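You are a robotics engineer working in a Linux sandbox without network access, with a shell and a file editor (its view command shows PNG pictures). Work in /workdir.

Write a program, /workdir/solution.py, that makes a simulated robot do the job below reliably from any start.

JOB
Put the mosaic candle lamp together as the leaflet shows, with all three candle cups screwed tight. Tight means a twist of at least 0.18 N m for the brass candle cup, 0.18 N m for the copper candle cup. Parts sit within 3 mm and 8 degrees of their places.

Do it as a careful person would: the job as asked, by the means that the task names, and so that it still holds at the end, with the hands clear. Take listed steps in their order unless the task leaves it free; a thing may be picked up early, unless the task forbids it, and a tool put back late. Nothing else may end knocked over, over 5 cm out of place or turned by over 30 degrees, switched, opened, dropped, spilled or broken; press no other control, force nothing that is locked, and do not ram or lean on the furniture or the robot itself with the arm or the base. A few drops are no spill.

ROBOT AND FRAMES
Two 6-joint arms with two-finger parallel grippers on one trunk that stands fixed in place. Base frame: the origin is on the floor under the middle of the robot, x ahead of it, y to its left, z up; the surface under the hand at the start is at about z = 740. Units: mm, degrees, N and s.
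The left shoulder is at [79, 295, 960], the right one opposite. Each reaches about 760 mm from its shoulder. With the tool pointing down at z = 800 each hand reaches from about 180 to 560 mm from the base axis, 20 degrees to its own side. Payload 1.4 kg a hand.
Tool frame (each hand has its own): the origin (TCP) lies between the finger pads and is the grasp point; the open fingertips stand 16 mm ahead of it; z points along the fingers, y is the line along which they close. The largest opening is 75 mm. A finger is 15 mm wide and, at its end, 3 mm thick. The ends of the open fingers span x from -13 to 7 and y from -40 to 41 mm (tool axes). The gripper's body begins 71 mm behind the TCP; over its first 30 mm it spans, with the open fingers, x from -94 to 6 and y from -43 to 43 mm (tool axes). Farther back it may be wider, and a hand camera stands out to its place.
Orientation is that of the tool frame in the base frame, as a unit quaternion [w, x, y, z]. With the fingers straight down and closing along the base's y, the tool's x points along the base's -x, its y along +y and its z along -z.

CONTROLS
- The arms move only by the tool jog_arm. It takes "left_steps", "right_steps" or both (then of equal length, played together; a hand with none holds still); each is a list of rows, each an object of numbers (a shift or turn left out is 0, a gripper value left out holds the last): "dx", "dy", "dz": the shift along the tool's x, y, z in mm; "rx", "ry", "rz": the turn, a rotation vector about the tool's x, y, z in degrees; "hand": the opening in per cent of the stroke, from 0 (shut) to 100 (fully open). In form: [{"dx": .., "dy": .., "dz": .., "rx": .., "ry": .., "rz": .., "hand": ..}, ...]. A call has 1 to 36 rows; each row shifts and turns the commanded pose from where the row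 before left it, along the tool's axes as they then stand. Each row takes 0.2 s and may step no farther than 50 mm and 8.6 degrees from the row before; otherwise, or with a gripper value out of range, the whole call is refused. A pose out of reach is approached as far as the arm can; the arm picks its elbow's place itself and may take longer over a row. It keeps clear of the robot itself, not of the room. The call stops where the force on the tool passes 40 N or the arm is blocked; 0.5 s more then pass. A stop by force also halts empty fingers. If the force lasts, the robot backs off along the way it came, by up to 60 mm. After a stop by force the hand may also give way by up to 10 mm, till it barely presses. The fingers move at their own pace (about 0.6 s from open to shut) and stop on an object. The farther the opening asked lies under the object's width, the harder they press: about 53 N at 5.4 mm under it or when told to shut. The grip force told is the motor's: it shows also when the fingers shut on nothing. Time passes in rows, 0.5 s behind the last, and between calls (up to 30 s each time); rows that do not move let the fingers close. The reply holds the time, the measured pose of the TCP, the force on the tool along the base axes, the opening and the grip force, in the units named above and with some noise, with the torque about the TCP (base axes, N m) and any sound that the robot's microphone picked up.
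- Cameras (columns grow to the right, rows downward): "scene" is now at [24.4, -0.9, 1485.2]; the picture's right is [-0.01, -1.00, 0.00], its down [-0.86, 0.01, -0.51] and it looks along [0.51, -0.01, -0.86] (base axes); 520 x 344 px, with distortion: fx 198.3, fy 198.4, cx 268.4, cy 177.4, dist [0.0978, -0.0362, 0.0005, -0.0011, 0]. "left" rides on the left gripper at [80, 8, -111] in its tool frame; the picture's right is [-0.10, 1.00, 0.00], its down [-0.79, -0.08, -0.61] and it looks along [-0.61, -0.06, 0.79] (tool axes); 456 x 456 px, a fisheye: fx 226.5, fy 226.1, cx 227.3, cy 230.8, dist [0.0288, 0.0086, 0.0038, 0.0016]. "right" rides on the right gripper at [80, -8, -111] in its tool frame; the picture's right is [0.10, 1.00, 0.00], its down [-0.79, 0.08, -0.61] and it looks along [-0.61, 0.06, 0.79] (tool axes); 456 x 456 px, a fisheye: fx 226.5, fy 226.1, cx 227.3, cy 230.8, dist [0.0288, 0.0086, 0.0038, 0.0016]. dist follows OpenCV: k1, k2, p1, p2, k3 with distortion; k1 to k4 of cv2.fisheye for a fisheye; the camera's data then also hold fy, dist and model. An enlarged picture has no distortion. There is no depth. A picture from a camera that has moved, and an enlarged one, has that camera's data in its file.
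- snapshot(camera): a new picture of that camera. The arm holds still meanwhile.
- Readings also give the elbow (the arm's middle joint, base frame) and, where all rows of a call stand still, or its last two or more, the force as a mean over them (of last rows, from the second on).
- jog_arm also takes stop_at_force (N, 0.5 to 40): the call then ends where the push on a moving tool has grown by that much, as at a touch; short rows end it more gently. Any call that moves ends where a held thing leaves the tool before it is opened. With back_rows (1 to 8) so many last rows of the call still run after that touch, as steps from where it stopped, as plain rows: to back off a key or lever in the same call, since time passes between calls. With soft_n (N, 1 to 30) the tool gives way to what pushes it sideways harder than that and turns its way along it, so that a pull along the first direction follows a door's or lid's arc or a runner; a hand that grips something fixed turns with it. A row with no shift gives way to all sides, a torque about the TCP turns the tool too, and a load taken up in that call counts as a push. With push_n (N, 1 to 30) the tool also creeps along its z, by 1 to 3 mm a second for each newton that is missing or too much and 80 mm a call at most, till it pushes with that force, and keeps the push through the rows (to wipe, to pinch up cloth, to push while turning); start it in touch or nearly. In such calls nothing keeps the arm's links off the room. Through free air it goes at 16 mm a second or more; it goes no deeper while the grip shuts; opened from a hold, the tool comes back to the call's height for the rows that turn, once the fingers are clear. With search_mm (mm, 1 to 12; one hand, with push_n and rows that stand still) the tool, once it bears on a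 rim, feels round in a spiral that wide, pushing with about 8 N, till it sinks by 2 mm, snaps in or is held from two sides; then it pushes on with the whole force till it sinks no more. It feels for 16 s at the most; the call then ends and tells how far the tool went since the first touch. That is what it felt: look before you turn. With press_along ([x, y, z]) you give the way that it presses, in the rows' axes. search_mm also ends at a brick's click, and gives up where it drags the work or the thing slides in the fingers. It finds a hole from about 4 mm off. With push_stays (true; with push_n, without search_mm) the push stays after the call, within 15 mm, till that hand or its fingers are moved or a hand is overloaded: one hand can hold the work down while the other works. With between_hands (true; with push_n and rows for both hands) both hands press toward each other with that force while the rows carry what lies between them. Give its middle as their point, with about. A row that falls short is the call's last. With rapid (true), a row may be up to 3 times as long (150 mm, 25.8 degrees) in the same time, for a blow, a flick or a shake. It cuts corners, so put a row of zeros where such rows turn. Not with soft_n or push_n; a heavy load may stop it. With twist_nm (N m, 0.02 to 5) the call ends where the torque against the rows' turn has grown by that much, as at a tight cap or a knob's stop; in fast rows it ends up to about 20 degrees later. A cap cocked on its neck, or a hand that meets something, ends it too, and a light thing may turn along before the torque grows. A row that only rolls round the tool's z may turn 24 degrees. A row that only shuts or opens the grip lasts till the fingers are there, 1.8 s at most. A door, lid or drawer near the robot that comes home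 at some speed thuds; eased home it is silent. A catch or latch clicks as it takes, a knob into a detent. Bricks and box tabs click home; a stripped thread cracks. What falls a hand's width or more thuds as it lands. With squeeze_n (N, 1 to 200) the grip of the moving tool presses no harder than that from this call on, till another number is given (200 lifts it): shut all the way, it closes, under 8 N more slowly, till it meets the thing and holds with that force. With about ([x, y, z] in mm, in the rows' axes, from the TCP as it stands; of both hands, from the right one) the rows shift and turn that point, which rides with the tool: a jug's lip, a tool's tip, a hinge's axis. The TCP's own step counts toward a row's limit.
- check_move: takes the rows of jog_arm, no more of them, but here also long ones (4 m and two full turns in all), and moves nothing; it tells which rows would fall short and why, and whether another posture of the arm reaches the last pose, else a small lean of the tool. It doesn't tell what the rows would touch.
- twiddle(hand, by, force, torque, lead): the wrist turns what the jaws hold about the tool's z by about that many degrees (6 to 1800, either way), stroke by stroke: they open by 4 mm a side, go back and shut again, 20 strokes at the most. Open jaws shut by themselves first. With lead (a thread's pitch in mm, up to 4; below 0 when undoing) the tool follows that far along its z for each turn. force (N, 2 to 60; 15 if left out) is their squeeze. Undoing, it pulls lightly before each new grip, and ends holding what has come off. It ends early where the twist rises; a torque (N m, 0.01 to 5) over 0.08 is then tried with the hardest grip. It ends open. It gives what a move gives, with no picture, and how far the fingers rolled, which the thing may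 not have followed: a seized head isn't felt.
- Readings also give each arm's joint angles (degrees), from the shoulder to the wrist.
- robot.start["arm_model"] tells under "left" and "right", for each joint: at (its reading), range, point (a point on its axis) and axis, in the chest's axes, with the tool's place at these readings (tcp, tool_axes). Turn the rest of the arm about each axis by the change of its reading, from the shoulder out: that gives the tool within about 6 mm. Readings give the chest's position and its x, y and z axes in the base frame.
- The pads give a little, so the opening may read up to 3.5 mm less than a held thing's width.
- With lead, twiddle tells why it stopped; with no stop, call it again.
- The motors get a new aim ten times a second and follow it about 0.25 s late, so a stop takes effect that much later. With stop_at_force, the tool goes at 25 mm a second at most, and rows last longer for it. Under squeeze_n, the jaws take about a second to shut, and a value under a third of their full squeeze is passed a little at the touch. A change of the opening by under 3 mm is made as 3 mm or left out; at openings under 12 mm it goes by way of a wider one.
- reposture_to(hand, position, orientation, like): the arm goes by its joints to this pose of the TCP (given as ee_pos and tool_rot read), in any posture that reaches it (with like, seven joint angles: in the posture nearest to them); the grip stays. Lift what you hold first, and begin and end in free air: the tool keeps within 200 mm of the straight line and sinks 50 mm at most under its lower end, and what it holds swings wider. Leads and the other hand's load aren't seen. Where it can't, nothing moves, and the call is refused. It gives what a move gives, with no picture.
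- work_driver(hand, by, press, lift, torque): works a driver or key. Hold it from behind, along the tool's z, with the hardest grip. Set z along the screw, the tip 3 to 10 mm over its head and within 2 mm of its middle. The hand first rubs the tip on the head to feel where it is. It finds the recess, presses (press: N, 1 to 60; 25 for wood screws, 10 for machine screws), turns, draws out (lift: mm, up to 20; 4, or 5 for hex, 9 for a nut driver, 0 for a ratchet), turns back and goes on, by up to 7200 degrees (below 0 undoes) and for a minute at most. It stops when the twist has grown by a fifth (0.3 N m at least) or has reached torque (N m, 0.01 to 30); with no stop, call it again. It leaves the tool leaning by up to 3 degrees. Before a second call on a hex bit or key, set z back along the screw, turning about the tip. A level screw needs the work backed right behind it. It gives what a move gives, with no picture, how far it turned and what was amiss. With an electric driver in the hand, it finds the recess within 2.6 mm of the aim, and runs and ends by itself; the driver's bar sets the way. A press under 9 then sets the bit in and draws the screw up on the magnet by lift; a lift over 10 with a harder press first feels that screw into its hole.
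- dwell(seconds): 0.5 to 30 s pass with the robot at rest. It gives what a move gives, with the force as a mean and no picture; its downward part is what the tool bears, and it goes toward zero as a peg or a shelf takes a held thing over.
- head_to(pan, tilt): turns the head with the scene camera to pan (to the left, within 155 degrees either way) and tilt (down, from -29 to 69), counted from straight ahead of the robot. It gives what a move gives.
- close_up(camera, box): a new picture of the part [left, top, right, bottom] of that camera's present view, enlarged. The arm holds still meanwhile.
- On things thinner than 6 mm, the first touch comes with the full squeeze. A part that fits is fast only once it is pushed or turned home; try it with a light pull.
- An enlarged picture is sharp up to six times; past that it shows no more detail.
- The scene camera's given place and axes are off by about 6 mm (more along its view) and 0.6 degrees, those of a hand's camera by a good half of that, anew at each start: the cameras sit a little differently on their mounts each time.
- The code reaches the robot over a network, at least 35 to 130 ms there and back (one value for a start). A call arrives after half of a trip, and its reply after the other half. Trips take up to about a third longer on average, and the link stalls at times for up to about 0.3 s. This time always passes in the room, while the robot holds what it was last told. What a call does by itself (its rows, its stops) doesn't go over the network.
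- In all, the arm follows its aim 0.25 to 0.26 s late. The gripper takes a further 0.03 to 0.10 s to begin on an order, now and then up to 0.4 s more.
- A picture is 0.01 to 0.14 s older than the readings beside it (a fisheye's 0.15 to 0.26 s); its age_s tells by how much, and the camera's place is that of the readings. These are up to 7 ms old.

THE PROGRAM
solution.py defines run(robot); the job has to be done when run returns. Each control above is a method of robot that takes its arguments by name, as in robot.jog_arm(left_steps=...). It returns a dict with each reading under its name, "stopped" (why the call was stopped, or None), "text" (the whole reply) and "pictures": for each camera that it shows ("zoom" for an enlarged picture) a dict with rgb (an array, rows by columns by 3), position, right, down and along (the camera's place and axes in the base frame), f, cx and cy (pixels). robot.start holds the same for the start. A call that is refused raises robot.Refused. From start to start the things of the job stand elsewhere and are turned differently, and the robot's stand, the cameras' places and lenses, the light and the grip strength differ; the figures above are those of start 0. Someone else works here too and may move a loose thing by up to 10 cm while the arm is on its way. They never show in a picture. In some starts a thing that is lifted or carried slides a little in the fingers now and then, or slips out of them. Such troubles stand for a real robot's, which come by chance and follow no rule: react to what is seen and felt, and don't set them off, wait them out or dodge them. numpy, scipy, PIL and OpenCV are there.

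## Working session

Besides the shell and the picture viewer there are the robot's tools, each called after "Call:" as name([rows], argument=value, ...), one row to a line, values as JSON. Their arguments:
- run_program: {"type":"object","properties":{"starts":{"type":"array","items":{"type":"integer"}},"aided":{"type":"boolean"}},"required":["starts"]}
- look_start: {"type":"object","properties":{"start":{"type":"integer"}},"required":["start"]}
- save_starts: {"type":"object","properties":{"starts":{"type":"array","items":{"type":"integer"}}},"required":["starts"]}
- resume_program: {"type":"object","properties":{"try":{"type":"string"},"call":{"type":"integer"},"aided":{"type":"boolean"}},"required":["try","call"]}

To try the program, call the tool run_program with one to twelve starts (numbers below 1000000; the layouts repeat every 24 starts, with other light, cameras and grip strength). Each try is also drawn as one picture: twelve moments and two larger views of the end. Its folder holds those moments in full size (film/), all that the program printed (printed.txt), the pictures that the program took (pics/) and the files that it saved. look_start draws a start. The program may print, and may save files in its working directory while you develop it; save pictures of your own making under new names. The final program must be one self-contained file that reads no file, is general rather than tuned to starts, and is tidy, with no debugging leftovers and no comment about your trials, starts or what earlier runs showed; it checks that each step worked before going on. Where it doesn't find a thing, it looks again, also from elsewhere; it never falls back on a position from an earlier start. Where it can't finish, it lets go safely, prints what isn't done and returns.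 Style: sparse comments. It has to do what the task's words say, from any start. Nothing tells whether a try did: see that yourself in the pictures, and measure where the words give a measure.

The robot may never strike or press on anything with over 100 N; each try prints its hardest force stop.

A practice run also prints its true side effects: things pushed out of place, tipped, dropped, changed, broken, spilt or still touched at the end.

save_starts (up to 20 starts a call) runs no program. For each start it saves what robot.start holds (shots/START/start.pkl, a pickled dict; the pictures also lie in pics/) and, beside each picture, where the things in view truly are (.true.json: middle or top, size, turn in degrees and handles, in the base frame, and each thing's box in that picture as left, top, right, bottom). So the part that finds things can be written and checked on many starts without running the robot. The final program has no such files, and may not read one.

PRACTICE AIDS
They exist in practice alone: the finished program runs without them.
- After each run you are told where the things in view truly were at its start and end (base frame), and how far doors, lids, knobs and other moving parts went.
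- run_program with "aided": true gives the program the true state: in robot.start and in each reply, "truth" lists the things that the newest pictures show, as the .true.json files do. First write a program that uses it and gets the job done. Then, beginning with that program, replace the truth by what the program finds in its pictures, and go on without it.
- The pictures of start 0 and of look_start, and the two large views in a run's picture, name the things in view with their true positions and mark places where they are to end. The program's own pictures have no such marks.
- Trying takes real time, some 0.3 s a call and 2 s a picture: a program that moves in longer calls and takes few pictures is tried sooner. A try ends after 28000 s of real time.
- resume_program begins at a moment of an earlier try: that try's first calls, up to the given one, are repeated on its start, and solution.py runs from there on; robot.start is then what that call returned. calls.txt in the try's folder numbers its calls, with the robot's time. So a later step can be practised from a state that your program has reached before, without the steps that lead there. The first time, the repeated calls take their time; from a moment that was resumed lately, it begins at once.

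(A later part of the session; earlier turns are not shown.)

```bash
cd /workdir; ls; ls -d */ | head -50; cat src/70_plan.py
```

```text
__pycache__
build.sh
dev
pics
rod
runs
shots
snap
sol_v030.py
sol_v044.py
sol_v047.py
sol_v051.py
sol_v054.py
sol_v056.py
solution.py
src
start0
__pycache__/
dev/
pics/
rod/
runs/
shots/
snap/
src/
start0/


# ---------------------------------------------------------------- choosing grips and places

NEVER = 1e3
FAR_OUT = 600  # mm from the nearer shoulder, beyond which few grips are left
TRAIL = 150.0  # a towed bar swings about a point this far behind the hand
TURNS = spin(2, rad(np.arange(0, 360, 10.0)))
TURNS_LYING = rad([-110, -50, 0, 50, 110, 180])
# Overturned parts that a hand cannot turn right round are let go at this lean and height, and settle on their base.
TIPPED = [("bell", 40, 0), ("pan", 66, 28)]
# The leaflet's steps: part, colour, side of the lamp, height of its seat, height of what it has to pass over.
STEPS = [("bell", "brass", 0, 32, 173), ("ball", "painted", 0, 58, 173), ("bar", "brass", 0, 102, 173), ("column", "brass", 0, 114, 173),
         ("pan", "brass", 1, 114, 127), ("pan", "brass", -1, 114, 127), ("pan", "brass", 0, 159, 173),
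         ("cup", "brass", 1, 118, 127), ("cup", "brass", -1, 118, 127), ("cup", "copper", 0, 163, 173),
         ("candle", "white", 1, 134, 152), ("candle", "white", -1, 134, 152), ("candle", "white", 0, 179, 197),
         ("shade", "blue", 1, 118, 182), ("shade", "blue", -1, 118, 182), ("shade", "red", 0, 163, 227)]
# Per kind: height on the part, the point along the finger that meets it, and the width there.
HOLDS = {
    "foot": [(60, 0, 8), (90, 0, 8), (104, 0, 8)],
    "bell": [(5, 11, 43)],
    "ball": [(22, 0, 50), (24, 10, 50)],
    "bar": [(6, 11, 32)],
    "column": [(22, 0, 28), (40, 9, 28)],
    "pan": [(7, 11, 59.5)],
    "cup": [(22, 8, 27)],
    "candle": [(32, 9, 18), (35, 12, 18)],
    "shade": [(39, 0, 60), (76, 9, 45)],
}
# Tilts of the hand with which a part may go onto the lamp: least, best, most.
FITTING_TILT = {"bell": (-30, -22, -15), "ball": (-30, -20, -10), "bar": (-15, -5, 0), "column": (-10, 5, 30), "pan": (-15, 0, 35),
                "candle": (-15, 0, 42), "shade": (-10, 10, 60)}


class Grip:
    """A way of holding a part: T is the tool's pose in the part's frame."""

    def __init__(self, T, width, cost=0.0, fitting=NEVER, spare=14):
        self.T, self.width, self.cost, self.fitting = T, width, cost, fitting
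        self.opening, self.key = min(width + spare, STROKE), T.round(1).tobytes()


class Move:
    """One carrying of a part: hold is the tool's pose on the part, place the tool's pose at the end,
    goal the part's."""

    def __init__(self, cost, arm, grip, hold, place, goal, final=False):
        self.cost, self.arm, self.grip, self.hold, self.place, self.goal, self.final = cost, arm, grip, hold, place, goal, final


def pinch(height, tilt, depth, middle=1):
    return up(height) @ aimed(0, rad(tilt)) @ pose([-middle, 0, -depth])


def off_floor(T, floor=2):
    return up(max(0, floor - (apply(T, FINGER_SPHERES[:, :3])[:, 2] - FINGER_SPHERES[:, 3]).min())) @ T


def grips(kind):
    out = [Grip(pinch(27, 0, 0, 0), 28, 0, 0)] if kind == "cup" else []
    low, best, high = FITTING_TILT.get(kind, (0, 0, -1))
    for k, (height, depth, width) in enumerate(HOLDS[kind]):
        for tilt in {best, -30, -15, 0, 15, 30, 42, 48, 53, 57, 61, 66, 72}:
            fitting = abs(tilt - best) / 25 if k == 0 and low <= tilt <= high else NEVER
            out.append(Grip(off_floor(pinch(height, tilt, depth)), width, k + abs(tilt) / 100, fitting, 30 if kind == "foot" else 14))
    return out


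def lying_grips(kind):
    if kind in ("bar", "pan"):
        return [Grip(up(HEIGHT[kind]) @ spin(0, np.pi) @ grip.T, grip.width) for grip in grips(kind) if kind == "pan"]
    height, _, width = HOLDS[kind][0]
    depth, length = 12 if kind == "candle" else 8, HEIGHT[kind]
    out = [Grip(pinch(height, way * tilt, depth), width, abs(tilt - 90) / 200, spare=20)
           for tilt in (140, 125, 110, 90, 70, 55, 48, 44, 40) for way in (1, -1)]
    out += [Grip(pinch(length / 2 + way * (length / 2 - 8), tilt - way * 90, 11), width, 2, spare=26)
            for tilt in (46, 52, 55, 58) for way in (1, -1)]
    if kind in ("cup", "column"):
        ends = up(length / 2) @ spin(1, -np.pi / 2)
        out += [Grip(ends @ spin(2, turn) @ pinch(0, tilt, depth), length, 1.5) for tilt in (0, 25, 45, 54) for turn in rad([-90, 90])]
    return out


def towing_grips():
    """Grips on the bar's +x end: by the disc, or else by the stud."""
    end = pose([ARM_REACH, 0, 0])
    return [Grip(end @ spin(2, rad(turn + flip)) @ off_floor(pinch(6, tilt, 11)), 32, abs(turn) / 60)
            for turn in (-30, -15, 0, 15, 30) for flip in (0, 180) for tilt in (15, 30, 42, 50)] + [
        Grip(end @ turn @ off_floor(pinch(19, tilt, 11), 14), 8, 2) for turn in TURNS[::2] for tilt in (30, 42, 50, 56)]


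def fingertips(tilt, roll, floor):
    """The tool's pose at which the shut fingertips end just over the origin."""
    return off_floor(aimed(0, rad(tilt)) @ spin(2, rad(roll)) @ up(-15), floor)


def raking_grips():
    """Shut fingertips set into a pan. Rolling the hand lifts its camera off the table, so that it can reach farther."""
    return [Grip(pose([-5, 0, 0]) @ fingertips(tilt, roll, 4), 0, abs(roll) / 30, spare=0)
            for tilt, rolls in ((42, [0]), (50, [0]), (56, [-35, 35]), (61, [-50, 50]), (65, [-62, 62])) for roll in rolls]


def pushing_hands():
    """Poses of a shut hand that pushes. Tilted and rolled, it gets under the bar."""
    rolls = {0: [0], 25: [-150, -90, 0, 90, 150, 180], 35: [-150, 150, 180], 45: [-90, -45, 0, 45, 90], 60: [-90, -60, 60, 90]}
    return np.array([turn @ fingertips(tilt, roll, 6) for turn in TURNS[::2] for tilt in rolls for roll in rolls[tilt]])


def likenesses(kind, T):
    """Poses that a part at T may be taken to have, and what each costs."""
    if kind == "bar":
        return T @ TURNS[::18], np.zeros(2)
    if abs(T[2, 2]) > .9:
        return T @ TURNS, np.abs(wrap(np.arange(0, 360, 10), 90)) / 30 * (kind == "foot")
    return T @ spin(2, heading(T[2, :2])) @ TURNS[::18], np.zeros(2)


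def effort(arm, tools, opening, rows, lifts, care=1):
    """Cost of having the tool at each of these poses and at these heights above them."""
    cost, hand = np.full(len(tools), NEVER), hand_spheres(opening)
    poses = up(np.array(lifts, float))[:, None] @ tools
    ok = np.flatnonzero(joints(arm.side, poses)[1].min(0) > -12)
    ok = ok[over_table(carried(hand, tools[ok])) > 1] if len(ok) else ok
    if len(ok):
        q, room = arm.solve(poses[:, ok])
        room = room.min(0)
        ok, q, room = ok[room > 0], q[:, room > 0], room[room > 0]
    if len(ok):
        poses, q = poses[:, ok].reshape(-1, 4, 4), q.reshape(-1, 6)
        clear = clearance(np.concatenate([carried(hand, poses), forearm(arm.side, q)], 1), np.vstack([rows, parked(-arm.side)]), 16)
        # The robot keeps clear of itself by its readings, however far these are off.
        near = (clear > 0) & (poses[:, 0, 3] < 330)
        if near.any():
            clear[near] = np.minimum(clear[near], clearance(carried(hand, frames(arm.side, q[near])[6]), ROBOT_BODY, 16) + 2)
        clear = clear.reshape(len(lifts), -1).min(0)
        cost[ok] = np.where(clear > 0, care * 25 / (np.minimum(room, 30) + 3) + 12 / (clear.clip(0) + 2), NEVER)
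    return cost


def blinded(tools):
    """Whether the robot's platform would hide the fingers' work from the hand's camera."""
    return (tools[:, 0, 3] < 235) & (tools[:, 2, 3] < PLATFORM.low[2]) & (apply(tools, [LENS])[:, 0, 0] < PLATFORM.high[0] + 5)


def lifts_for(kind):
    return np.linspace(0, 140 if kind == "foot" else 100, 4)


def across(T):
    """The foot's pose, counted so that its x is the one of its four directions that runs most nearly left."""
    return T @ spin(2, np.pi / 2 + wrap(heading(T[:3, 0]), np.pi / 2) - heading(T[:3, 0]))


def lamp_room(T):
    """The floor space that the finished lamp takes."""
    return np.array([(*T[:2, 3], heading(across(T)[:3, 0]), a, 0, r, TABLE, 1000) for a, r in ((0, 76), (ARM_REACH, 36))])


def lamp_blocks(T):
    return np.vstack([blocks("foot", T, 5)] + [blocks(kind, across(T) @ pose([side * ARM_REACH, 0, z]), 5) for kind, _, side, z, _ in STEPS])


def outreach(T):
    return min(norm((T[:3, 3] - shoulder(side))[:2]) for side in SIDE.values())


def awkwardness(T):
    return ((T[0, 3] - 288) / 25) ** 2 + (T[1, 3] / 40) ** 2 + (deg(wrap(heading(T[:3, 0]), np.pi / 2)) / 22) ** 2


def hand_space(tools):
    """Blocks round a hand at these poses, to keep other things out of."""
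    return np.array([(*apply(T, X)[:2], 0, 0, 0, r, TABLE, 1000)
                     for T in tools for X, r in (([0, 0, 0], 35), ([-44, 0, -90], 65), ([86, 0, -120], 25))])


class Planner:
    """Knows what is where, and finds ways through it."""

    def __init__(self, rig):
        self.rig, self.things, self.leaflets, self.foot, self.site, self.rim = rig, [], [], None, None, None

    def loose(self):
        return [thing for thing in self.things if thing.carrier is None and not thing.fitted and thing is not self.foot]

    def lamp(self):
        return [thing for thing in self.things if thing.fitted]

    def rows(self, skip=(), close=()):
        rows = [ROBOT_BODY] + [blocks("leaflet", T, 12) for T in self.leaflets]
        rows += [blocks(thing.kind, thing.T, 1 if thing in close else 5) for thing in self.things
                 if thing not in skip and not isinstance(thing.carrier, Arm)]
        return np.vstack(rows)

    def touched(self, S, things):
        return [thing for thing in things if clearance(S, blocks(thing.kind, thing.T, 5), 10).min() < 4]

    def inland(self, kind, poses):
        """How far within the table's edge a part would lie at these poses."""
        return -(apply(poses, SKIN[kind][:, :3])[..., :2] @ self.rim[:, :2].T + self.rim[:, 2]).max((-1, -2))

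    def overhung(self, kind, T):
        """Whether a part at T would strike the lamp on being lifted."""
        return clearance(carried(SKIN[kind], up(np.linspace(40, 100, 4)) @ T), self.rows(self.loose())).min() < 0

    def ways(self, thing):
        return grips(thing.kind) + ([] if thing.T[2, 2] > .9 and thing.carrier is None else lying_grips(thing.kind))

    def holds(self, kind, T, ways, rows, wanted=True, entry=None, askew=(0,)):
        """Per arm and grip, the cost of holding a part at T and the best tool pose for it."""
        rows = np.vstack([rows, blocks(kind, T, 1)])
        lifts = np.linspace(0, entry, 5) if entry else lifts_for(kind)
        poses, extra = likenesses(kind, T)
        extra, turns = np.add.outer(np.abs(askew) / 4, extra).ravel(), spin(2, rad(askew))[:, None]
        costs, best = np.full((2, len(ways)), NEVER), np.zeros((2, len(ways), 4, 4))
        for a, g in np.argwhere(np.broadcast_to(wanted, costs.shape)):
            tools = poses @ ways[g].T
            pads = pose(apply(tools, [[0, 0, 9]])[:, 0])
            tools = (pads @ turns @ inv(pads) @ tools).reshape(-1, 4, 4)
            cost = effort(self.rig.arms[a], tools, ways[g].opening, rows, lifts, 2 if entry else 1) + extra + 8 * blinded(tools)
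            costs[a, g], best[a, g] = cost.min(), tools[cost.argmin()]
        return costs, best

    def spots(self, thing, keep_out):
        """Free places for a part, well within reach and spread out."""
        turns = TURNS[:18:3] if thing.kind == "bar" else TURNS[:1]
        grid = np.stack(np.meshgrid(np.arange(240, 570, 20), np.arange(-460, 470, 20), TABLE), -1).reshape(-1, 3)
        poses = (pose(grid)[:, None] @ turns).reshape(-1, 4, 4)
        room = clearance(carried(SKIN[thing.kind], poses), np.vstack([self.rows([thing]), lamp_room(self.site), *keep_out]), 60)
        room[self.inland(thing.kind, poses) < 20] = 0
        away = norm(np.abs(poses[:, :2, 3]) - [340, 230], axis=1)
        out = []
        for k in np.argsort(away / 5 - room):
            if room[k] > 14 and all(norm(poses[k, :2, 3] - T[:2, 3]) > 65 for T in out):
                out.append(poses[k])
        seats = [resting(thing.kind, pitch) for pitch in PITCHES[thing.kind] if pitch % 180]
        seats += [up(height) @ resting(kind, pitch) for kind, pitch, height in TIPPED if kind == thing.kind]
        lying = [T @ spin(2, heading(shoulder(side) - T[:3, 3]) + turn) @ seat for seat in seats if thing.T[2, 2] < .9
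                 for side in SIDE.values() for T in [T for T in out if side * T[1, 3] > 0][:8 if side * thing.T[1, 3] > 0 else 2]
                 for turn in TURNS_LYING]
        return out[:26] + lying

    def carry(self, thing, target=None, entry=None, keep_out=()):
        """The next move that brings a part to the target on the lamp, maybe by way of the table.
        Without a target the part is only got out of the way."""
        kind, ways, rows, moves = thing.kind, self.ways(thing), self.rows([thing], self.lamp() if thing.raised else ()), []
        if thing.carrier is None and not thing.raised and self.overhung(kind, thing.T):
            return None
        if thing.carrier is None:
            straight = self.holds(kind, thing.T, ways, rows)
            skew = self.holds(kind, thing.T, ways, rows, askew=(0, -10, 10, -20, 20)) if thing.lying else straight
        else:
            ways.append(Grip(inv(thing.seat), thing.carrier.gap + 2))
            costs = np.full((2, len(ways)), NEVER)
            costs[self.rig.arms.index(thing.carrier), -1] = 0
            straight = skew = costs, np.broadcast_to(thing.carrier.tool, costs.shape + (4, 4))
        toll, last = np.array([(grip.cost + 4, grip.fitting) for grip in ways]).T

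        def offer(costs, places, goal, final=False):
            here, picks = straight if goal[2, 2] > .9 else skew
            here = here + [[3 * thing.grips_tried[arm.name, grip.key] for grip in ways] for arm in self.rig.arms]
            a, g = np.unravel_index((here + costs).argmin(), costs.shape)
            moves.append(Move((here + costs)[a, g], self.rig.arms[a], ways[g], inv(thing.T) @ picks[a, g], places[a, g], goal, final))

        if target is None:
            rows = np.vstack([rows, lamp_blocks(self.site)])
        else:
            fits, places = self.holds(kind, target, ways, self.rows([thing], self.lamp()), last < NEVER, entry)
            last = last + fits
            offer(toll + last, places, target, True)
        spots = [] if skew[0].min() >= NEVER or moves and moves[0].cost < last.min() + 13 else self.spots(thing, keep_out)
        if spots:
            wanted = ((skew[0] < NEVER) | (last < NEVER)).any(0) | (thing.T[2, 2] < .9)
            there, places = map(np.array, zip(*[self.holds(kind, T, ways, rows, wanted) for T in spots]))
            upright = np.array(spots)[:, 2, 2]
            finish = np.select([upright > .9, upright > .3], [(there + toll + last).min((1, 2)), 60], NEVER)
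            legs = (there[:, None] + there + toll).min((2, 3))
            for _ in range(2):
                finish = np.minimum(finish, (legs + finish).min(1))
            for k, T in enumerate(spots):
                offer(there[k] + toll + min(finish[k], 200 if thing.carrier else NEVER), places[k], T)
        best = min(moves, key=lambda move: move.cost, default=None)
        return best if best and best.cost < NEVER else None

    def crowding(self, thing):
        """The fewest neighbours that keep the hands from a part, and the space that has to be cleared."""
        others, ways = [other for other in self.loose() if other is not thing], self.ways(thing)
        costs, tools = self.holds(thing.kind, thing.T, ways, self.rows(self.loose()), askew=(0, -20, 20) if thing.lying else (0,))
        options = []
        for a, g in np.argwhere(costs < NEVER):
            found = self.touched(carried(hand_spheres(ways[g].opening), up(lifts_for(thing.kind)) @ tools[a, g]), others)
            if found:
                options.append((costs[a, g] + 4 * len(found), found, hand_space([tools[a, g]])))
        return min(options, key=lambda option: option[0], default=(0, [], None))[1:]

    def trapped(self):
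        """Parts that could not be reached any more once the lamp stands."""
        rows = np.vstack([self.rows(self.things), lamp_blocks(self.site)])
        return [thing for thing in self.loose() if norm((thing.T - self.site)[:2, 3]) < 240 and thing.kind != "bar"
                and self.holds(thing.kind, thing.T, self.ways(thing), rows)[0].min() > 6]

    def drag(self, thing, ways, paths, costs, poses, extra=0):
        """The best way to slide a part along one of the paths, the things in its way, and the space it needs."""
        kind, loose, lifts = thing.kind, [other for other in self.loose() if other is not thing], lifts_for(thing.kind)
        fixed, start = self.rows([thing, *loose]), paths[0][0]
        rows = fixed if kind == "pan" else np.vstack([fixed, blocks(kind, start)])
        starts = []
        for arm, grip in itertools.product(self.rig.arms, ways):
            cost = effort(arm, poses @ grip.T, grip.opening, rows, lifts) + extra
            cost += grip.cost + 3 * thing.grips_tried[arm.name, grip.key]
            starts += [(cost[k], arm, grip, inv(start) @ poses[k] @ grip.T) for k in np.argsort(cost)[:3] if cost[k] < NEVER]
        starts = sorted(starts, key=lambda each: each[0])[:14]
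        spaces = [np.vstack([blocks(kind, T)[0] + [0, 0, 0, 0, 0, 9 * (kind == "bar"), 0, 0] for T in path]
                            + ([lamp_room(path[-1])] if kind == "foot" else [])) for path in paths]
        skins = [carried(SKIN[other.kind], other.T[None]) for other in loose]
        berths = [min(16, clearance(S, blocks(kind, thing.T))[0] - 2) for S in skins]
        blockers = [{other for other, S, berth in zip(loose, skins, berths) if clearance(S, space, 30)[0] < berth} for space in spaces]
        best, least = (NEVER, None, [], None), min(5, clearance(carried(SKIN[kind], thing.T[None]), fixed)[0] - 1)
        for k in np.argsort([cost + 4 * len(found) for cost, found in zip(costs, blockers)]) if starts else ():
            if costs[k] + 4 * len(blockers[k]) + starts[0][0] + 2 > best[0]:
                break
            clear = clearance(carried(SKIN[kind], paths[k]), fixed)
            for cost, arm, grip, hold in starts if clear.min() >= least else ():
                tools = paths[k] @ hold
                cost += costs[k] + effort(arm, tools[-1:], grip.opening, fixed, lifts)[0]
                if cost < best[0] and effort(arm, tools[1:-1:2], grip.width, fixed, [0]).max() < NEVER:
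                    S = carried(hand_spheres(grip.opening), np.vstack([tools, up(lifts) @ tools[0], up(lifts) @ tools[-1]]))
                    found = blockers[k] | set(self.touched(S, loose))
                    if cost + 4 * len(found) < best[0]:
                        move = Move(cost, arm, grip, inv(thing.T) @ tools[0], tools[1:], paths[k][-1] @ inv(start) @ thing.T)
                        best = (cost + 4 * len(found), move, [other for other in loose if other in found], np.vstack([spaces[k], hand_space(tools)]))
        return best

    def drag_foot(self, foot):
        """Plans to slide the foot to where both arms can work on the lamp from above."""
        T = foot.T
        goals = [pose([x, y, TABLE]) @ spin(2, heading(T[:3, 0]) + rad(turn))
                 for x in (270, 290, 310, 330) for y in range(-120, 121, 30) for turn in range(-45, 46, 15)]
        goals = sorted((goal for goal in goals if self.inland("foot", goal) > 4), key=awkwardness)[:140]
        paths = [between(T, goal, np.linspace(0, 1, 12)) for goal in goals]
        return self.drag(foot, grips("foot"), paths, [awkwardness(goal) for goal in goals], *likenesses("foot", T))[1:]

    def drag_bar(self, bar):
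        """Plans to tow the bar by one end to where a hand can get at its middle."""
        ways, plans = grips("bar"), []
        holds = np.array([turn @ grip.T for grip in ways for turn in TURNS[::18]])
        tolls = np.repeat([5 * (grip.fitting >= NEVER) + grip.cost for grip in ways], 2)
        for start in bar.T @ TURNS[::18]:
            paths, costs = [], []
            for angle, length in itertools.product(rad(np.arange(-105, 106, 15)), range(60, 330, 40)):
                pulled = np.linspace(0, length, 12)
                turned = angle - 2 * np.arctan(np.tan(angle / 2) * np.exp(-pulled / TRAIL))
                path = start @ pose(np.outer(pulled, [np.cos(angle), np.sin(angle), 0]) + EX * ARM_REACH) @ spin(2, turned) @ pose(-EX * ARM_REACH)
                tools = up(np.array([[0], [100]])) @ path[-1] @ holds
                room = np.max([joints(arm.side, tools)[1].min(0) for arm in self.rig.arms], 0)
                cost = np.where(room > 8, 25 / room.clip(8, 30) + tolls, NEVER).min()
                if cost < NEVER and min(clearance(carried(SKIN["bar"], path[-1:]), lamp_room(self.site))[0], self.inland("bar", path[-1])) > 15:
                    paths.append(path)
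                    costs.append(cost + length / 100)
            plans += [self.drag(bar, towing_grips(), paths, costs, start[None])] if paths else []
        return min(plans, key=lambda plan: plan[0], default=(0, None, [], None))[1:]

    def drag_pan(self, pan):
        """Plans to rake a pan in to where a hand can close round it."""
        rows = np.vstack([self.rows(self.loose()), lamp_room(self.site)])
        goals = [pose(apply(spin(2, heading(shoulder(side) - pan.middle) + rad(turn)), EX * length)) @ pan.T
                 for side in SIDE.values() for turn in (-20, 0, 20) for length in (60, 100, 140)]
        costs = [self.holds("pan", T, grips("pan"), rows)[0].min() + norm(T - pan.T) / 100 + NEVER * (self.inland("pan", T) < 20) for T in goals]
        paths = [between(pan.T, T, np.linspace(0, 1, 12)) for T in goals]
        return self.drag(pan, raking_grips() if lean(pan.T) < 10 else [], paths, costs, *likenesses("pan", pan.T))[1:]

    def ways_in(self, arm, tools, sweep, rows, body):
        """Paths by which a shut hand comes down, runs in to one of these poses beside the body and sweeps on; with their costs."""
        cost, near = np.zeros(len(tools)), np.vstack([rows, body])
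        for shift, obstacles in ((HERE, near), *((shift, rows) for shift in sweep)):
            cost = np.maximum(cost, effort(arm, shift @ tools, 0, obstacles, [0]))
            tools, cost = tools[cost < NEVER], cost[cost < NEVER]
        for run in range(0, 121, 20):
            starts = pose(unit(tools[:, :3, 2] * [1, 1, 0]) * -run) @ tools
            cost = np.maximum(cost, effort(arm, starts, 0, near, [0]))
            total = np.maximum(cost, effort(arm, starts, 0, near, np.linspace(0, 100, 6))) + run / 40
            yield from ((total[k], np.array([starts[k], tools[k], *(sweep @ tools[k])])) for k in np.argsort(total)[:2] if total[k] < NEVER)

    def push_part(self, thing):
        """Plans to push a part with shut fingertips to where a hand can close round it."""
        kind, loose = thing.kind, [other for other in self.loose() if other is not thing]
        fixed, skin, hands, plans = self.rows([thing, *loose]), carried(SKIN[kind], thing.T[None]), pushing_hands(), []
        for turn, length in itertools.product(TURNS[::2], (45, 85)):
            way, grip = turn[:3, 0], Grip(turn, 0, spare=0)
            sweep = pose(np.outer(np.linspace(0, length + 15, 5), way))
            path = sweep @ thing.T
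            clear = clearance(carried(SKIN[kind], path), fixed)
            if clear.min() < min(5, clear[0] - 1) or self.inland(kind, path[-1]) < 20:
                continue
            goal = pose(way * length) @ thing.T
            worth = min(self.holds(kind, goal, self.ways(thing), fixed)[0].min() + NEVER * self.overhung(kind, goal), 50)
            worth += (max(0, 270 - goal[0, 3]) + max(0, outreach(goal) - FAR_OUT)) / 2 - clear[-1] / 4
            tip = thing.middle + way * (((skin[0, :, :3] - thing.middle) @ way).min() - 15)
            for arm in self.rig.arms:
                for cost, tools in self.ways_in(arm, pose([*tip[:2], TABLE]) @ hands, sweep[1:], fixed, blocks(kind, thing.T, 2)):
                    plans.append((cost + worth + 3 * thing.grips_tried[arm.name, grip.key], arm, grip, tools, path))
        options = []
        for cost, arm, grip, tools, path in sorted(plans, key=lambda plan: plan[0])[:60]:
            S = carried(hand_spheres(0), np.vstack([up(lifts_for(kind)) @ tools[0], between(*tools[:2], [.5]), tools[1:]]))
            found = [other for other in loose if self.touched(S, [other]) or self.touched(carried(SKIN[kind], path[1:]), [other])]
            space = np.vstack([hand_space(tools), *(blocks(kind, T) for T in path)])
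            options.append((cost + 4 * len(found), Move(cost, arm, grip, None, tools, path[-1]), found, space))
        return min(options, key=lambda option: option[0], default=(0, None, [], None))[1:]

    def route(self, arm, goal, opening):
        """Joint angles through which the arm gets to the goal, well over everything on the table."""
        rows = np.vstack([self.rows(), parked(-arm.side), (500, 0, 0, 900, 900, 0, TABLE, TABLE + (80 if self.things else 175))])
        spheres = hand_spheres(opening)
        if arm.load:
            spheres = np.vstack([spheres, carried(SKIN[arm.load.kind], arm.load.seat)])

        def clear(a, b):
            q = np.linspace(a, b, int(deg(np.abs(b - a).max()) / 2.5) + 2)
            tools = true_tool(arm.side, q, arm.errors)
            return clearance(np.concatenate([carried(spheres, tools), forearm(arm.side, q)], 1), rows, 16).min()

        folds = [rad([0, -back, back * fold, 0, 0, 0]) for back in (5, 10, 17, 25, 35, 50) for fold in (0, .6, 1.2)]
        steps, ends = pose([[x, y * arm.side, z] for z in (0, 30, 70, 130) for x, y in ((0, 0), (40, 0), (20, 60))][1:]), []
        for q in (arm.q, goal):
            raised, room = arm.solve(steps @ true_tool(arm.side, q, arm.errors))
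            least = min(clear(q, q) - 1.5, 12)
            vias = [via for via in (*(q + folds), *raised[room > 0]) if (via > Q_LOW).all() and clear(q, via) >= least]
            ends.append([(0, q, least)] + [(norm(via - q), via, 12) for via in vias])
        pairs = sorted(itertools.product(*ends), key=lambda pair: pair[0][0] + pair[1][0])
        for floor in (6, 0):
            for (_, a, least_a), (_, b, least_b) in pairs:
                if clear(a, b) >= max(min(least_a, least_b), floor):
                    return [a, b, goal]
        raise Trouble(f"no free way for the {arm.name} arm")
```

```bash
cd /workdir; cat src/90_job.py
```

```text
# ---------------------------------------------------------------- the job

TIGHT = .38  # N m over the wrist's own friction: twice what is asked, as the reading is rough
THREAD = 3.2  # how far over its seat a cup rests before it is turned
BAR_PLAY = 5.3  # degrees that the bar can turn either way on the square rod


class Job(Hands):
    def __init__(self, rig):
        super().__init__(rig)
        self.bar = next(thing for thing in self.missing if thing.kind == "bar")
        self.stacks, self.done, self.slack_cup = {side: [] for side in (1, 0, -1)}, 0, None

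    def fetch(self, thing, target=None, entry=None, keep_out=(), depth=0):
        """Gets a part into the right hand for the target, or else out of the way."""
        for _ in range(10):
            move = self.carry(thing, target, entry, keep_out)
            if move is None:
                blockers, space = self.crowding(thing)
                if blockers and depth < 3:
                    for other in blockers:
                        self.fetch(other, keep_out=[*keep_out, space], depth=depth + 1)
                elif depth < 4:
                    self.haul(thing, depth)
                else:
                    break
            else:
                self.pick(thing, move)
                if move.final:
                    return move
                self.set_down(thing, move)
                if target is None:
                    return None
        raise Trouble(f"no way to move the {thing}")

    def haul(self, thing, depth=0):
        """Clears a way for a part, and slides or pushes it."""
        drag = {"foot": self.drag_foot, "bar": self.drag_bar, "pan": self.drag_pan}.get(thing.kind)
        for plan, act in [(drag, self.slide)] * bool(drag) + [(self.push_part, self.push)] * (thing is not self.foot):
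            for _ in range(8):
                move, blockers, space = plan(thing)
                if move is None:
                    break
                if thing is self.foot:
                    self.site = move.goal
                    blockers += [other for other in self.trapped() if other not in blockers]
                if not blockers:
                    return act(thing, move)
                for other in blockers:
                    self.fetch(other, keep_out=[space], depth=depth + 1)
        raise Trouble(f"no way to slide the {thing}")

    def site_foot(self):
        """Brings the foot to where both arms reach the whole lamp."""
        if self.foot in self.missing:
            self.stale = True
            raise Trouble("the foot is not to be seen")
        self.site = self.foot.T
        self.square_rod()
        for _ in range(3):
            on_flats = self.haul(self.foot) < 8.7
            self.square_rod(4 if on_flats else np.inf)
            if awkwardness(self.foot.T) < awkwardness(self.site) + 3:
                break
        self.site, self.foot.fitted = self.foot.T, True

    def anchor(self, side):
        return self.bar if side else self.foot

    def seat_for(self, side, z):
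        """A place on the lamp, in its anchor's frame."""
        if side:
            return pose([np.sign(self.bar.T[1, 0]) * side * ARM_REACH, 0, z - self.bar.seat[2, 3]])
        return inv(self.foot.T) @ across(self.foot.T) @ up(z)

    def look_at_lamp(self, arm, side, top, tries=2):
        anchor = self.anchor(side)
        T = anchor.T @ self.seat_for(side, 0)
        low = [-34, -34, min(top - 30, 114 if side else 159)] if side or len(self.stacks[0]) > 3 else [-66, -66, 0]
        frame = np.vstack([apply(T, box_corners(low, np.abs(low))[::2]), apply(T, box_corners([-15, -15, top], [15, 15, top]))])
        return self.look(arm, anchor, self.stacks[side], frame, apply(T, [0, 0, top]), tries)

    def inspect(self, arm, thing, side, z):
        """A part's pose as it is seen on the lamp, and that pose counted from its seat."""
        anchor, (low, high) = self.anchor(side), EXTENT[thing.kind]
        home, below = anchor.T @ self.seat_for(side, z), [each for each in (anchor, *self.stacks[side]) if each is not thing]
        view = arm.close_up(apply(home, box_corners(np.minimum(low, -30) * [1, 1, .3] - 8, np.maximum(high, 30) + 8)))
        plays, doubt, rod = [HERE], (1.5, 1.5, 1, .003, .003, .02 if side else .002), anchor.T[:3, 3]
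        if side and self.stacks[side]:
            # The bar swings and see-saws on the rod, which can be measured once it bears a pan.
            hinge, doubt = unit(np.cross(EZ, home[:3, 3] - rod)), (2, 2, 3, .02, .02, .02)
            plays = [nudge(np.r_[0, 0, 0, rad(dip * hinge + turn * EZ)], rod) for dip in (0, 2.5, 5) for turn in (0, -3, 3)]
        bases = [Fit([view], [(shape, play @ T) for each in below for shape, T in each.bodies], home[:3, 3], doubt, 7,
                     self.others(thing, *below), solids(thing.kind, play @ home)) for play in plays]
        best = np.argmax([base.match for base in bases])
        home = bases[best].M @ plays[best] @ home
        fit = max((Fit([view], solids(thing.kind, T), home[:3, 3], (2, 2, 3, .04, .04, .05), 4, self.others(thing))
                   for T in (thing.T, *up(np.array([0, 5, 10, 16])) @ home)), key=lambda fit: fit.match)
        seen = fit.M @ fit.bodies[0][1]
        return (seen, inv(home) @ seen) if min(bases[best].match, fit.match) > .5 and fit.count > 35 else (None, None)

    def confirm(self, thing, side, z, arm=None):
        """Looks, from other places too if need be, whether a part sits where it belongs."""
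        anchor, perch = self.anchor(side), None
        thing.carrier, thing.seat = anchor, self.seat_for(side, z)
        for yaws in [()] * bool(arm) + [(-15, 0, 15), (45, 60, 75), (-45, -60, -75)]:
            if yaws:
                arm = self.viewpoint(self.nearest_arms(thing), thing, yaws, [0, 15, 30], [90, 120, 150, 180])
            if arm:
                self.look_at_lamp(arm, side, z + HEIGHT[thing.kind])
                seen, off = self.inspect(arm, thing, side, z)
                if seen is not None:
                    if norm(off[:2, 3]) < 3.5 and off[2, 3] < 3.5 + THREAD * (thing.kind == "cup") and lean(off) < 7:
                        return self.enrol(thing, side, z, seen)
                    perch = seen
        if perch is None:
            self.lose(thing)
        else:
            thing.lay(perch)
            thing.bound_for = side, z
        raise Trouble(f"the {thing} is not in its place")

    def enrol(self, thing, side, z, seen):
        thing.fitted, thing.bound_for = True, None
        if thing is self.bar:
            thing.put(seen, up(z), 1.5)
        else:
            self.stacks[side].append(thing)
        if thing.kind == "cup":
            self.slack_cup = thing
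        else:
            self.done += 1

    def aside(self, arm, tool, points):
        """The pose nearest to the given one from which the load does not hide the points."""
        view, rows = arm.blind_view(), self.rows()
        shifts = np.array([(x, y, 0) for x in range(-72, 73, 8) for y in range(-72, 73, 8)])
        for T in pose(shifts[np.argsort(norm(shifts, axis=1))]) @ tool:
            X = apply(arm.tool @ inv(T), points)
            if (view.shows(X).all() and not any(hides(shape, apply(inv(P), X), apply(inv(P), view.eye)).any() for shape, P in arm.load.bodies)
                    and effort(arm, T[None], arm.gap, rows, [0])[0] < NEVER
                    and clearance(carried(SKIN[arm.load.kind], T[None] @ arm.load.seat), rows)[0] > 4):
                return T
        return tool

    def seek(self, arm):
        """Feels round for the hole, and follows it down."""
        down = -arm.read[2, :3]
        arm.play([], rest=3, push_n=3, search_mm=4, press_along=[float(d) for d in down])

    def present(self, thing, move, side, z, top):
        """Brings the held part over its place, and finds the lamp anew: a touch may have swung the bar."""
        arm, anchor, seat, entry = move.arm, self.anchor(side), self.seat_for(side, z), top - z
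        mouth = apply(anchor.T @ seat @ up(entry), box_corners([-9, -9, -6], [9, 9, 0]))
        self.hover(arm, self.aside(arm, up(entry + 22) @ self.placing(thing, move, anchor.T @ seat), mouth), move.grip.opening)
        self.check_load(arm)
        if self.look_at_lamp(arm, side, top) is None:
            self.stale = True
            raise Trouble("the lamp is not where it was")
        self.go(arm, up(entry + 20) @ self.placing(thing, move, anchor.T @ seat))

    def line_up(self, thing, move, side, z, top):
        """Centres the held part just over the rod or stud; gives the tool's pose at which it would be home."""
        arm, anchor, seat = move.arm, self.anchor(side), self.seat_for(side, z)
        place = righted(move.place, thing, anchor.T @ seat)
        for _ in range(3):
            arm.settle(up(top - z + 12) @ place, 1.5)
            seen = self.look_at_lamp(arm, side, top, 1)
            self.check_load(arm)
            home = (anchor.T if seen is None else seen) @ seat
            place = righted(move.place, thing, home)
            if norm((thing.T - home)[:2, 3]) < 1.5:
                break
        return place

    def thread_on(self, arm, place, entry):
        """Lowers a part over the rod or stud, or into its cup; tells whether it got home."""
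        left = arm.lower(up(entry - 6) @ place, 2) + entry - 6
        for attempt in range(4):
            if left < entry - 3:
                left = arm.lower(up(-5) @ place, 4, .3) - 5
            elif attempt:
                break
            if arm.load is self.bar and 5 < left < 16:
                place, left = self.key_bar(arm, place, left)
            if left < 3 + .6 * attempt:
                return True
            self.seek(arm)
            left = (arm.tool - place)[2, 3]
        return False

    def key_bar(self, arm, place, rest):
        """Turns the bar to and fro on the rod's shoulder till its square hole takes."""
        for angle in rad([6, -6, 12, -12, 18, -18, 24, -24, 0]):
            turned = nudge(np.r_[np.zeros(5), angle], self.foot.middle) @ place
            arm.settle(up(rest + 2) @ turned, 1.5, 3)
            left = arm.lower(up(-5) @ turned, 3, .3) - 5
            if left < rest - 3:
                self.rig.belief.x[self.foot.slot[2]] += angle
                break
        return turned, left

    def set_on_stud(self, arm, place, side, z):
        """Lowers a cup onto its thread. The bar tips under a push, so only a look tells whether it has entered."""
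        arm.lower(up(1) @ place, 2)
        for attempt in range(2):
            if attempt:
                self.seek(arm)
            seen, off = self.inspect(arm, arm.load, side, z)
            if seen is None or norm(off[:2, 3]) > 3.5:
                break
            if off[2, 3] < THREAD + 2.5 and norm(off[:2, 3]) < 2.5:
                return True
        return False

    def step(self, kind, colour, side, z, top):
        for thing in self.missing:
            if thing.bound_for == (side, z):
                thing.bound_for = None
                self.missing.remove(thing)
                self.things.append(thing)
                return self.confirm(thing, side, z)
        for thing in self.trapped() if kind == "bar" else ():
            self.fetch(thing)
        choice = [thing for thing in self.loose() if (thing.kind, thing.colour) == (kind, colour)]
        if not choice:
            self.stale = True
            raise Trouble(f"no {colour} {kind} is to be seen")
        thing = max(choice, key=lambda thing: (thing.raised, side * thing.T[1, 3]))
        move = self.fetch(thing, self.anchor(side).T @ self.seat_for(side, z), top - z + 22)
        arm, thing.bound_for = move.arm, (side, z)
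        for attempt in range(4):
            self.anchor(side).loosen(4 if attempt else 1.5)
            self.present(thing, move, side, z, top)
            place = self.line_up(thing, move, side, z, top)
            if self.set_on_stud(arm, place, side, z) if kind == "cup" else self.thread_on(arm, place, top - z):
                break
            self.draw_up(arm, max(0, top - z + 12 - (arm.tool - place)[2, 3]))
        else:
            raise Trouble(f"the {thing} does not go on")
        thing.carrier, thing.seat, thing.bound_for = self.anchor(side), self.seat_for(side, z), None
        self.let_go(arm)
        self.confirm(thing, side, z, arm)

    def widest_stroke(self, cup):
        """The arm that can turn the cup farthest in one go, and the headings from and to which."""
        yaws, rows, best = np.arange(-176, 177, 4.0), self.rows([cup], self.lamp()), (0, None, 0, 0)
        poses = cup.T @ up(28) @ spin(2, -heading(cup.T[:3, 0])) @ aimed(rad(yaws), 0)
        for arm in self.nearest_arms(cup):
            q, room = arm.solve(poses)
            free = (effort(arm, poses, 42, rows, [0, 35]) < NEVER) & (room > 3) & (np.abs(q[:, 5]) < Q_HIGH[5] - rad(8))
            for usable, run in itertools.groupby(zip(free, yaws), lambda each: each[0]):
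                run = [yaw for _, yaw in run]
                if usable and run[-1] - run[0] > best[0] + 20:
                    best = run[-1] - run[0], arm, run[-1], run[0]
        if best[1] is None:
            raise Trouble(f"no room to turn the {cup}")
        return best[1:]

    def tighten(self, arm, T):
        """Twists with the hardest grip; gives the torque that the cup bore, and how far the hand has turned."""
        arm.roll(T, 8, rest=3)
        idle, turned = arm.reading("ft_torque")[2], 8
        arm.fingers(0, squeeze_n=200, rest=4)
        while True:
            arm.roll(T @ spin(2, rad(turned)), 5, rest=3)
            torque, turned = arm.reading("ft_torque")[2] - idle, turned + 5
            if torque > TIGHT or torque < (turned - 13) * .008 or turned > 50:
                return torque, turned

    def square_bar(self, arm, T):
        """Tightening swings the bar to the end of its play; this swings it back by the cup at T."""
        turn = nudge(np.r_[np.zeros(5), rad(BAR_PLAY)], self.foot.middle)
        arm.fingers(0, squeeze_n=12, rest=4)
        arm.settle(turn @ T)
        self.bar.put(turn @ self.bar.T, self.bar.seat, 1.5)

    def screw(self, cup, side, z):
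        """Runs a cup down with a light grip, which slips when it is home, and then tightens it."""
        arm, first, last = self.widest_stroke(cup)
        self.use(arm)
        self.hover(arm, pose(cup.T[:3, 3] + 63 * EZ) @ aimed(rad(first), 0), 42)
        torque, total = 0, 0
        while total < 2600:
            self.anchor(side).loosen(2)
            self.look_at_lamp(arm, side, z + HEIGHT["cup"])
            seen, off = self.inspect(arm, cup, side, z)
            if seen is None:
                raise Trouble(f"the {cup} is not to be seen on its stud")
            T, turned = pose([*seen[:2, 3], TABLE + z + 28]) @ aimed(rad(first), 0), 0
            arm.settle(T, 2, 3)
            if torque > TIGHT:
                if off[2, 3] > 2:
                    raise Trouble(f"the {cup} binds before it is home")
                print(f"The {cup} is tight at {torque:.2f} N m.")
                if side < 0:
                    self.square_bar(arm, T)
                self.slack_cup, self.done = None, self.done + 1
                return self.let_go(arm)
            if off[2, 3] < .8 or total > 1000:
                torque, turned = self.tighten(arm, T)
            if torque <= TIGHT:
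                arm.fingers(0, squeeze_n=12, rest=4)
                if arm.gap < 20 or arm.roll(T @ spin(2, rad(turned)), first - last - turned, 1.5):
                    raise Trouble(f"the {cup} does not turn")
                total, turned = total + first - last, first - last
            arm.fingers(42, rest=2)
            arm.roll(T @ spin(2, rad(turned)), -turned, -1.5 * (torque <= TIGHT), rest=2)
        raise Trouble(f"the {cup} does not get tight")

    def advance(self):
        for arm in self.rig.arms:
            self.back_off(arm)
        loaded = [arm for arm in self.rig.arms if arm.load]
        if self.stale:
            self.survey()
        elif loaded:
            self.unload(loaded[0])
        elif self.uncalibrated:
            self.calibrate(self.uncalibrated[0])
            del self.uncalibrated[0]
            self.stale = self.stale or bool(self.missing and not self.uncalibrated)
        elif not self.foot.fitted:
            self.site_foot()
        elif self.slack_cup:
            self.screw(self.slack_cup, *STEPS[self.done][2:4])
        else:
            self.step(*STEPS[self.done])

    def assemble(self):
        """Works through the leaflet; whatever goes wrong is tidied up, looked at anew and tried again."""
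        setbacks = collections.Counter()
        while self.done < len(STEPS):
            try:
                self.advance()
            except MISHAPS as trouble:
                stage = self.done, self.foot.fitted
                setbacks[stage] += 1
                if setbacks[stage] > 15:
                    raise
                print(f"Trying again: {trouble}.")

    def withdraw(self):
        for arm in self.rig.arms * 3:
            with contextlib.suppress(*MISHAPS):
                self.back_off(arm)
                if arm.load:
                    self.unload(arm)
                self.park(arm)


def run(robot):
    job = Job(Rig(robot))
    try:
        job.assemble()
        print("The lamp is put together and its three cups are tight.")
    except MISHAPS as trouble:
        print(f"Stopped: {trouble}. Not done:", ", ".join(f"{colour} {kind}" for kind, colour, *_ in STEPS[job.done:]))
    job.withdraw()
```

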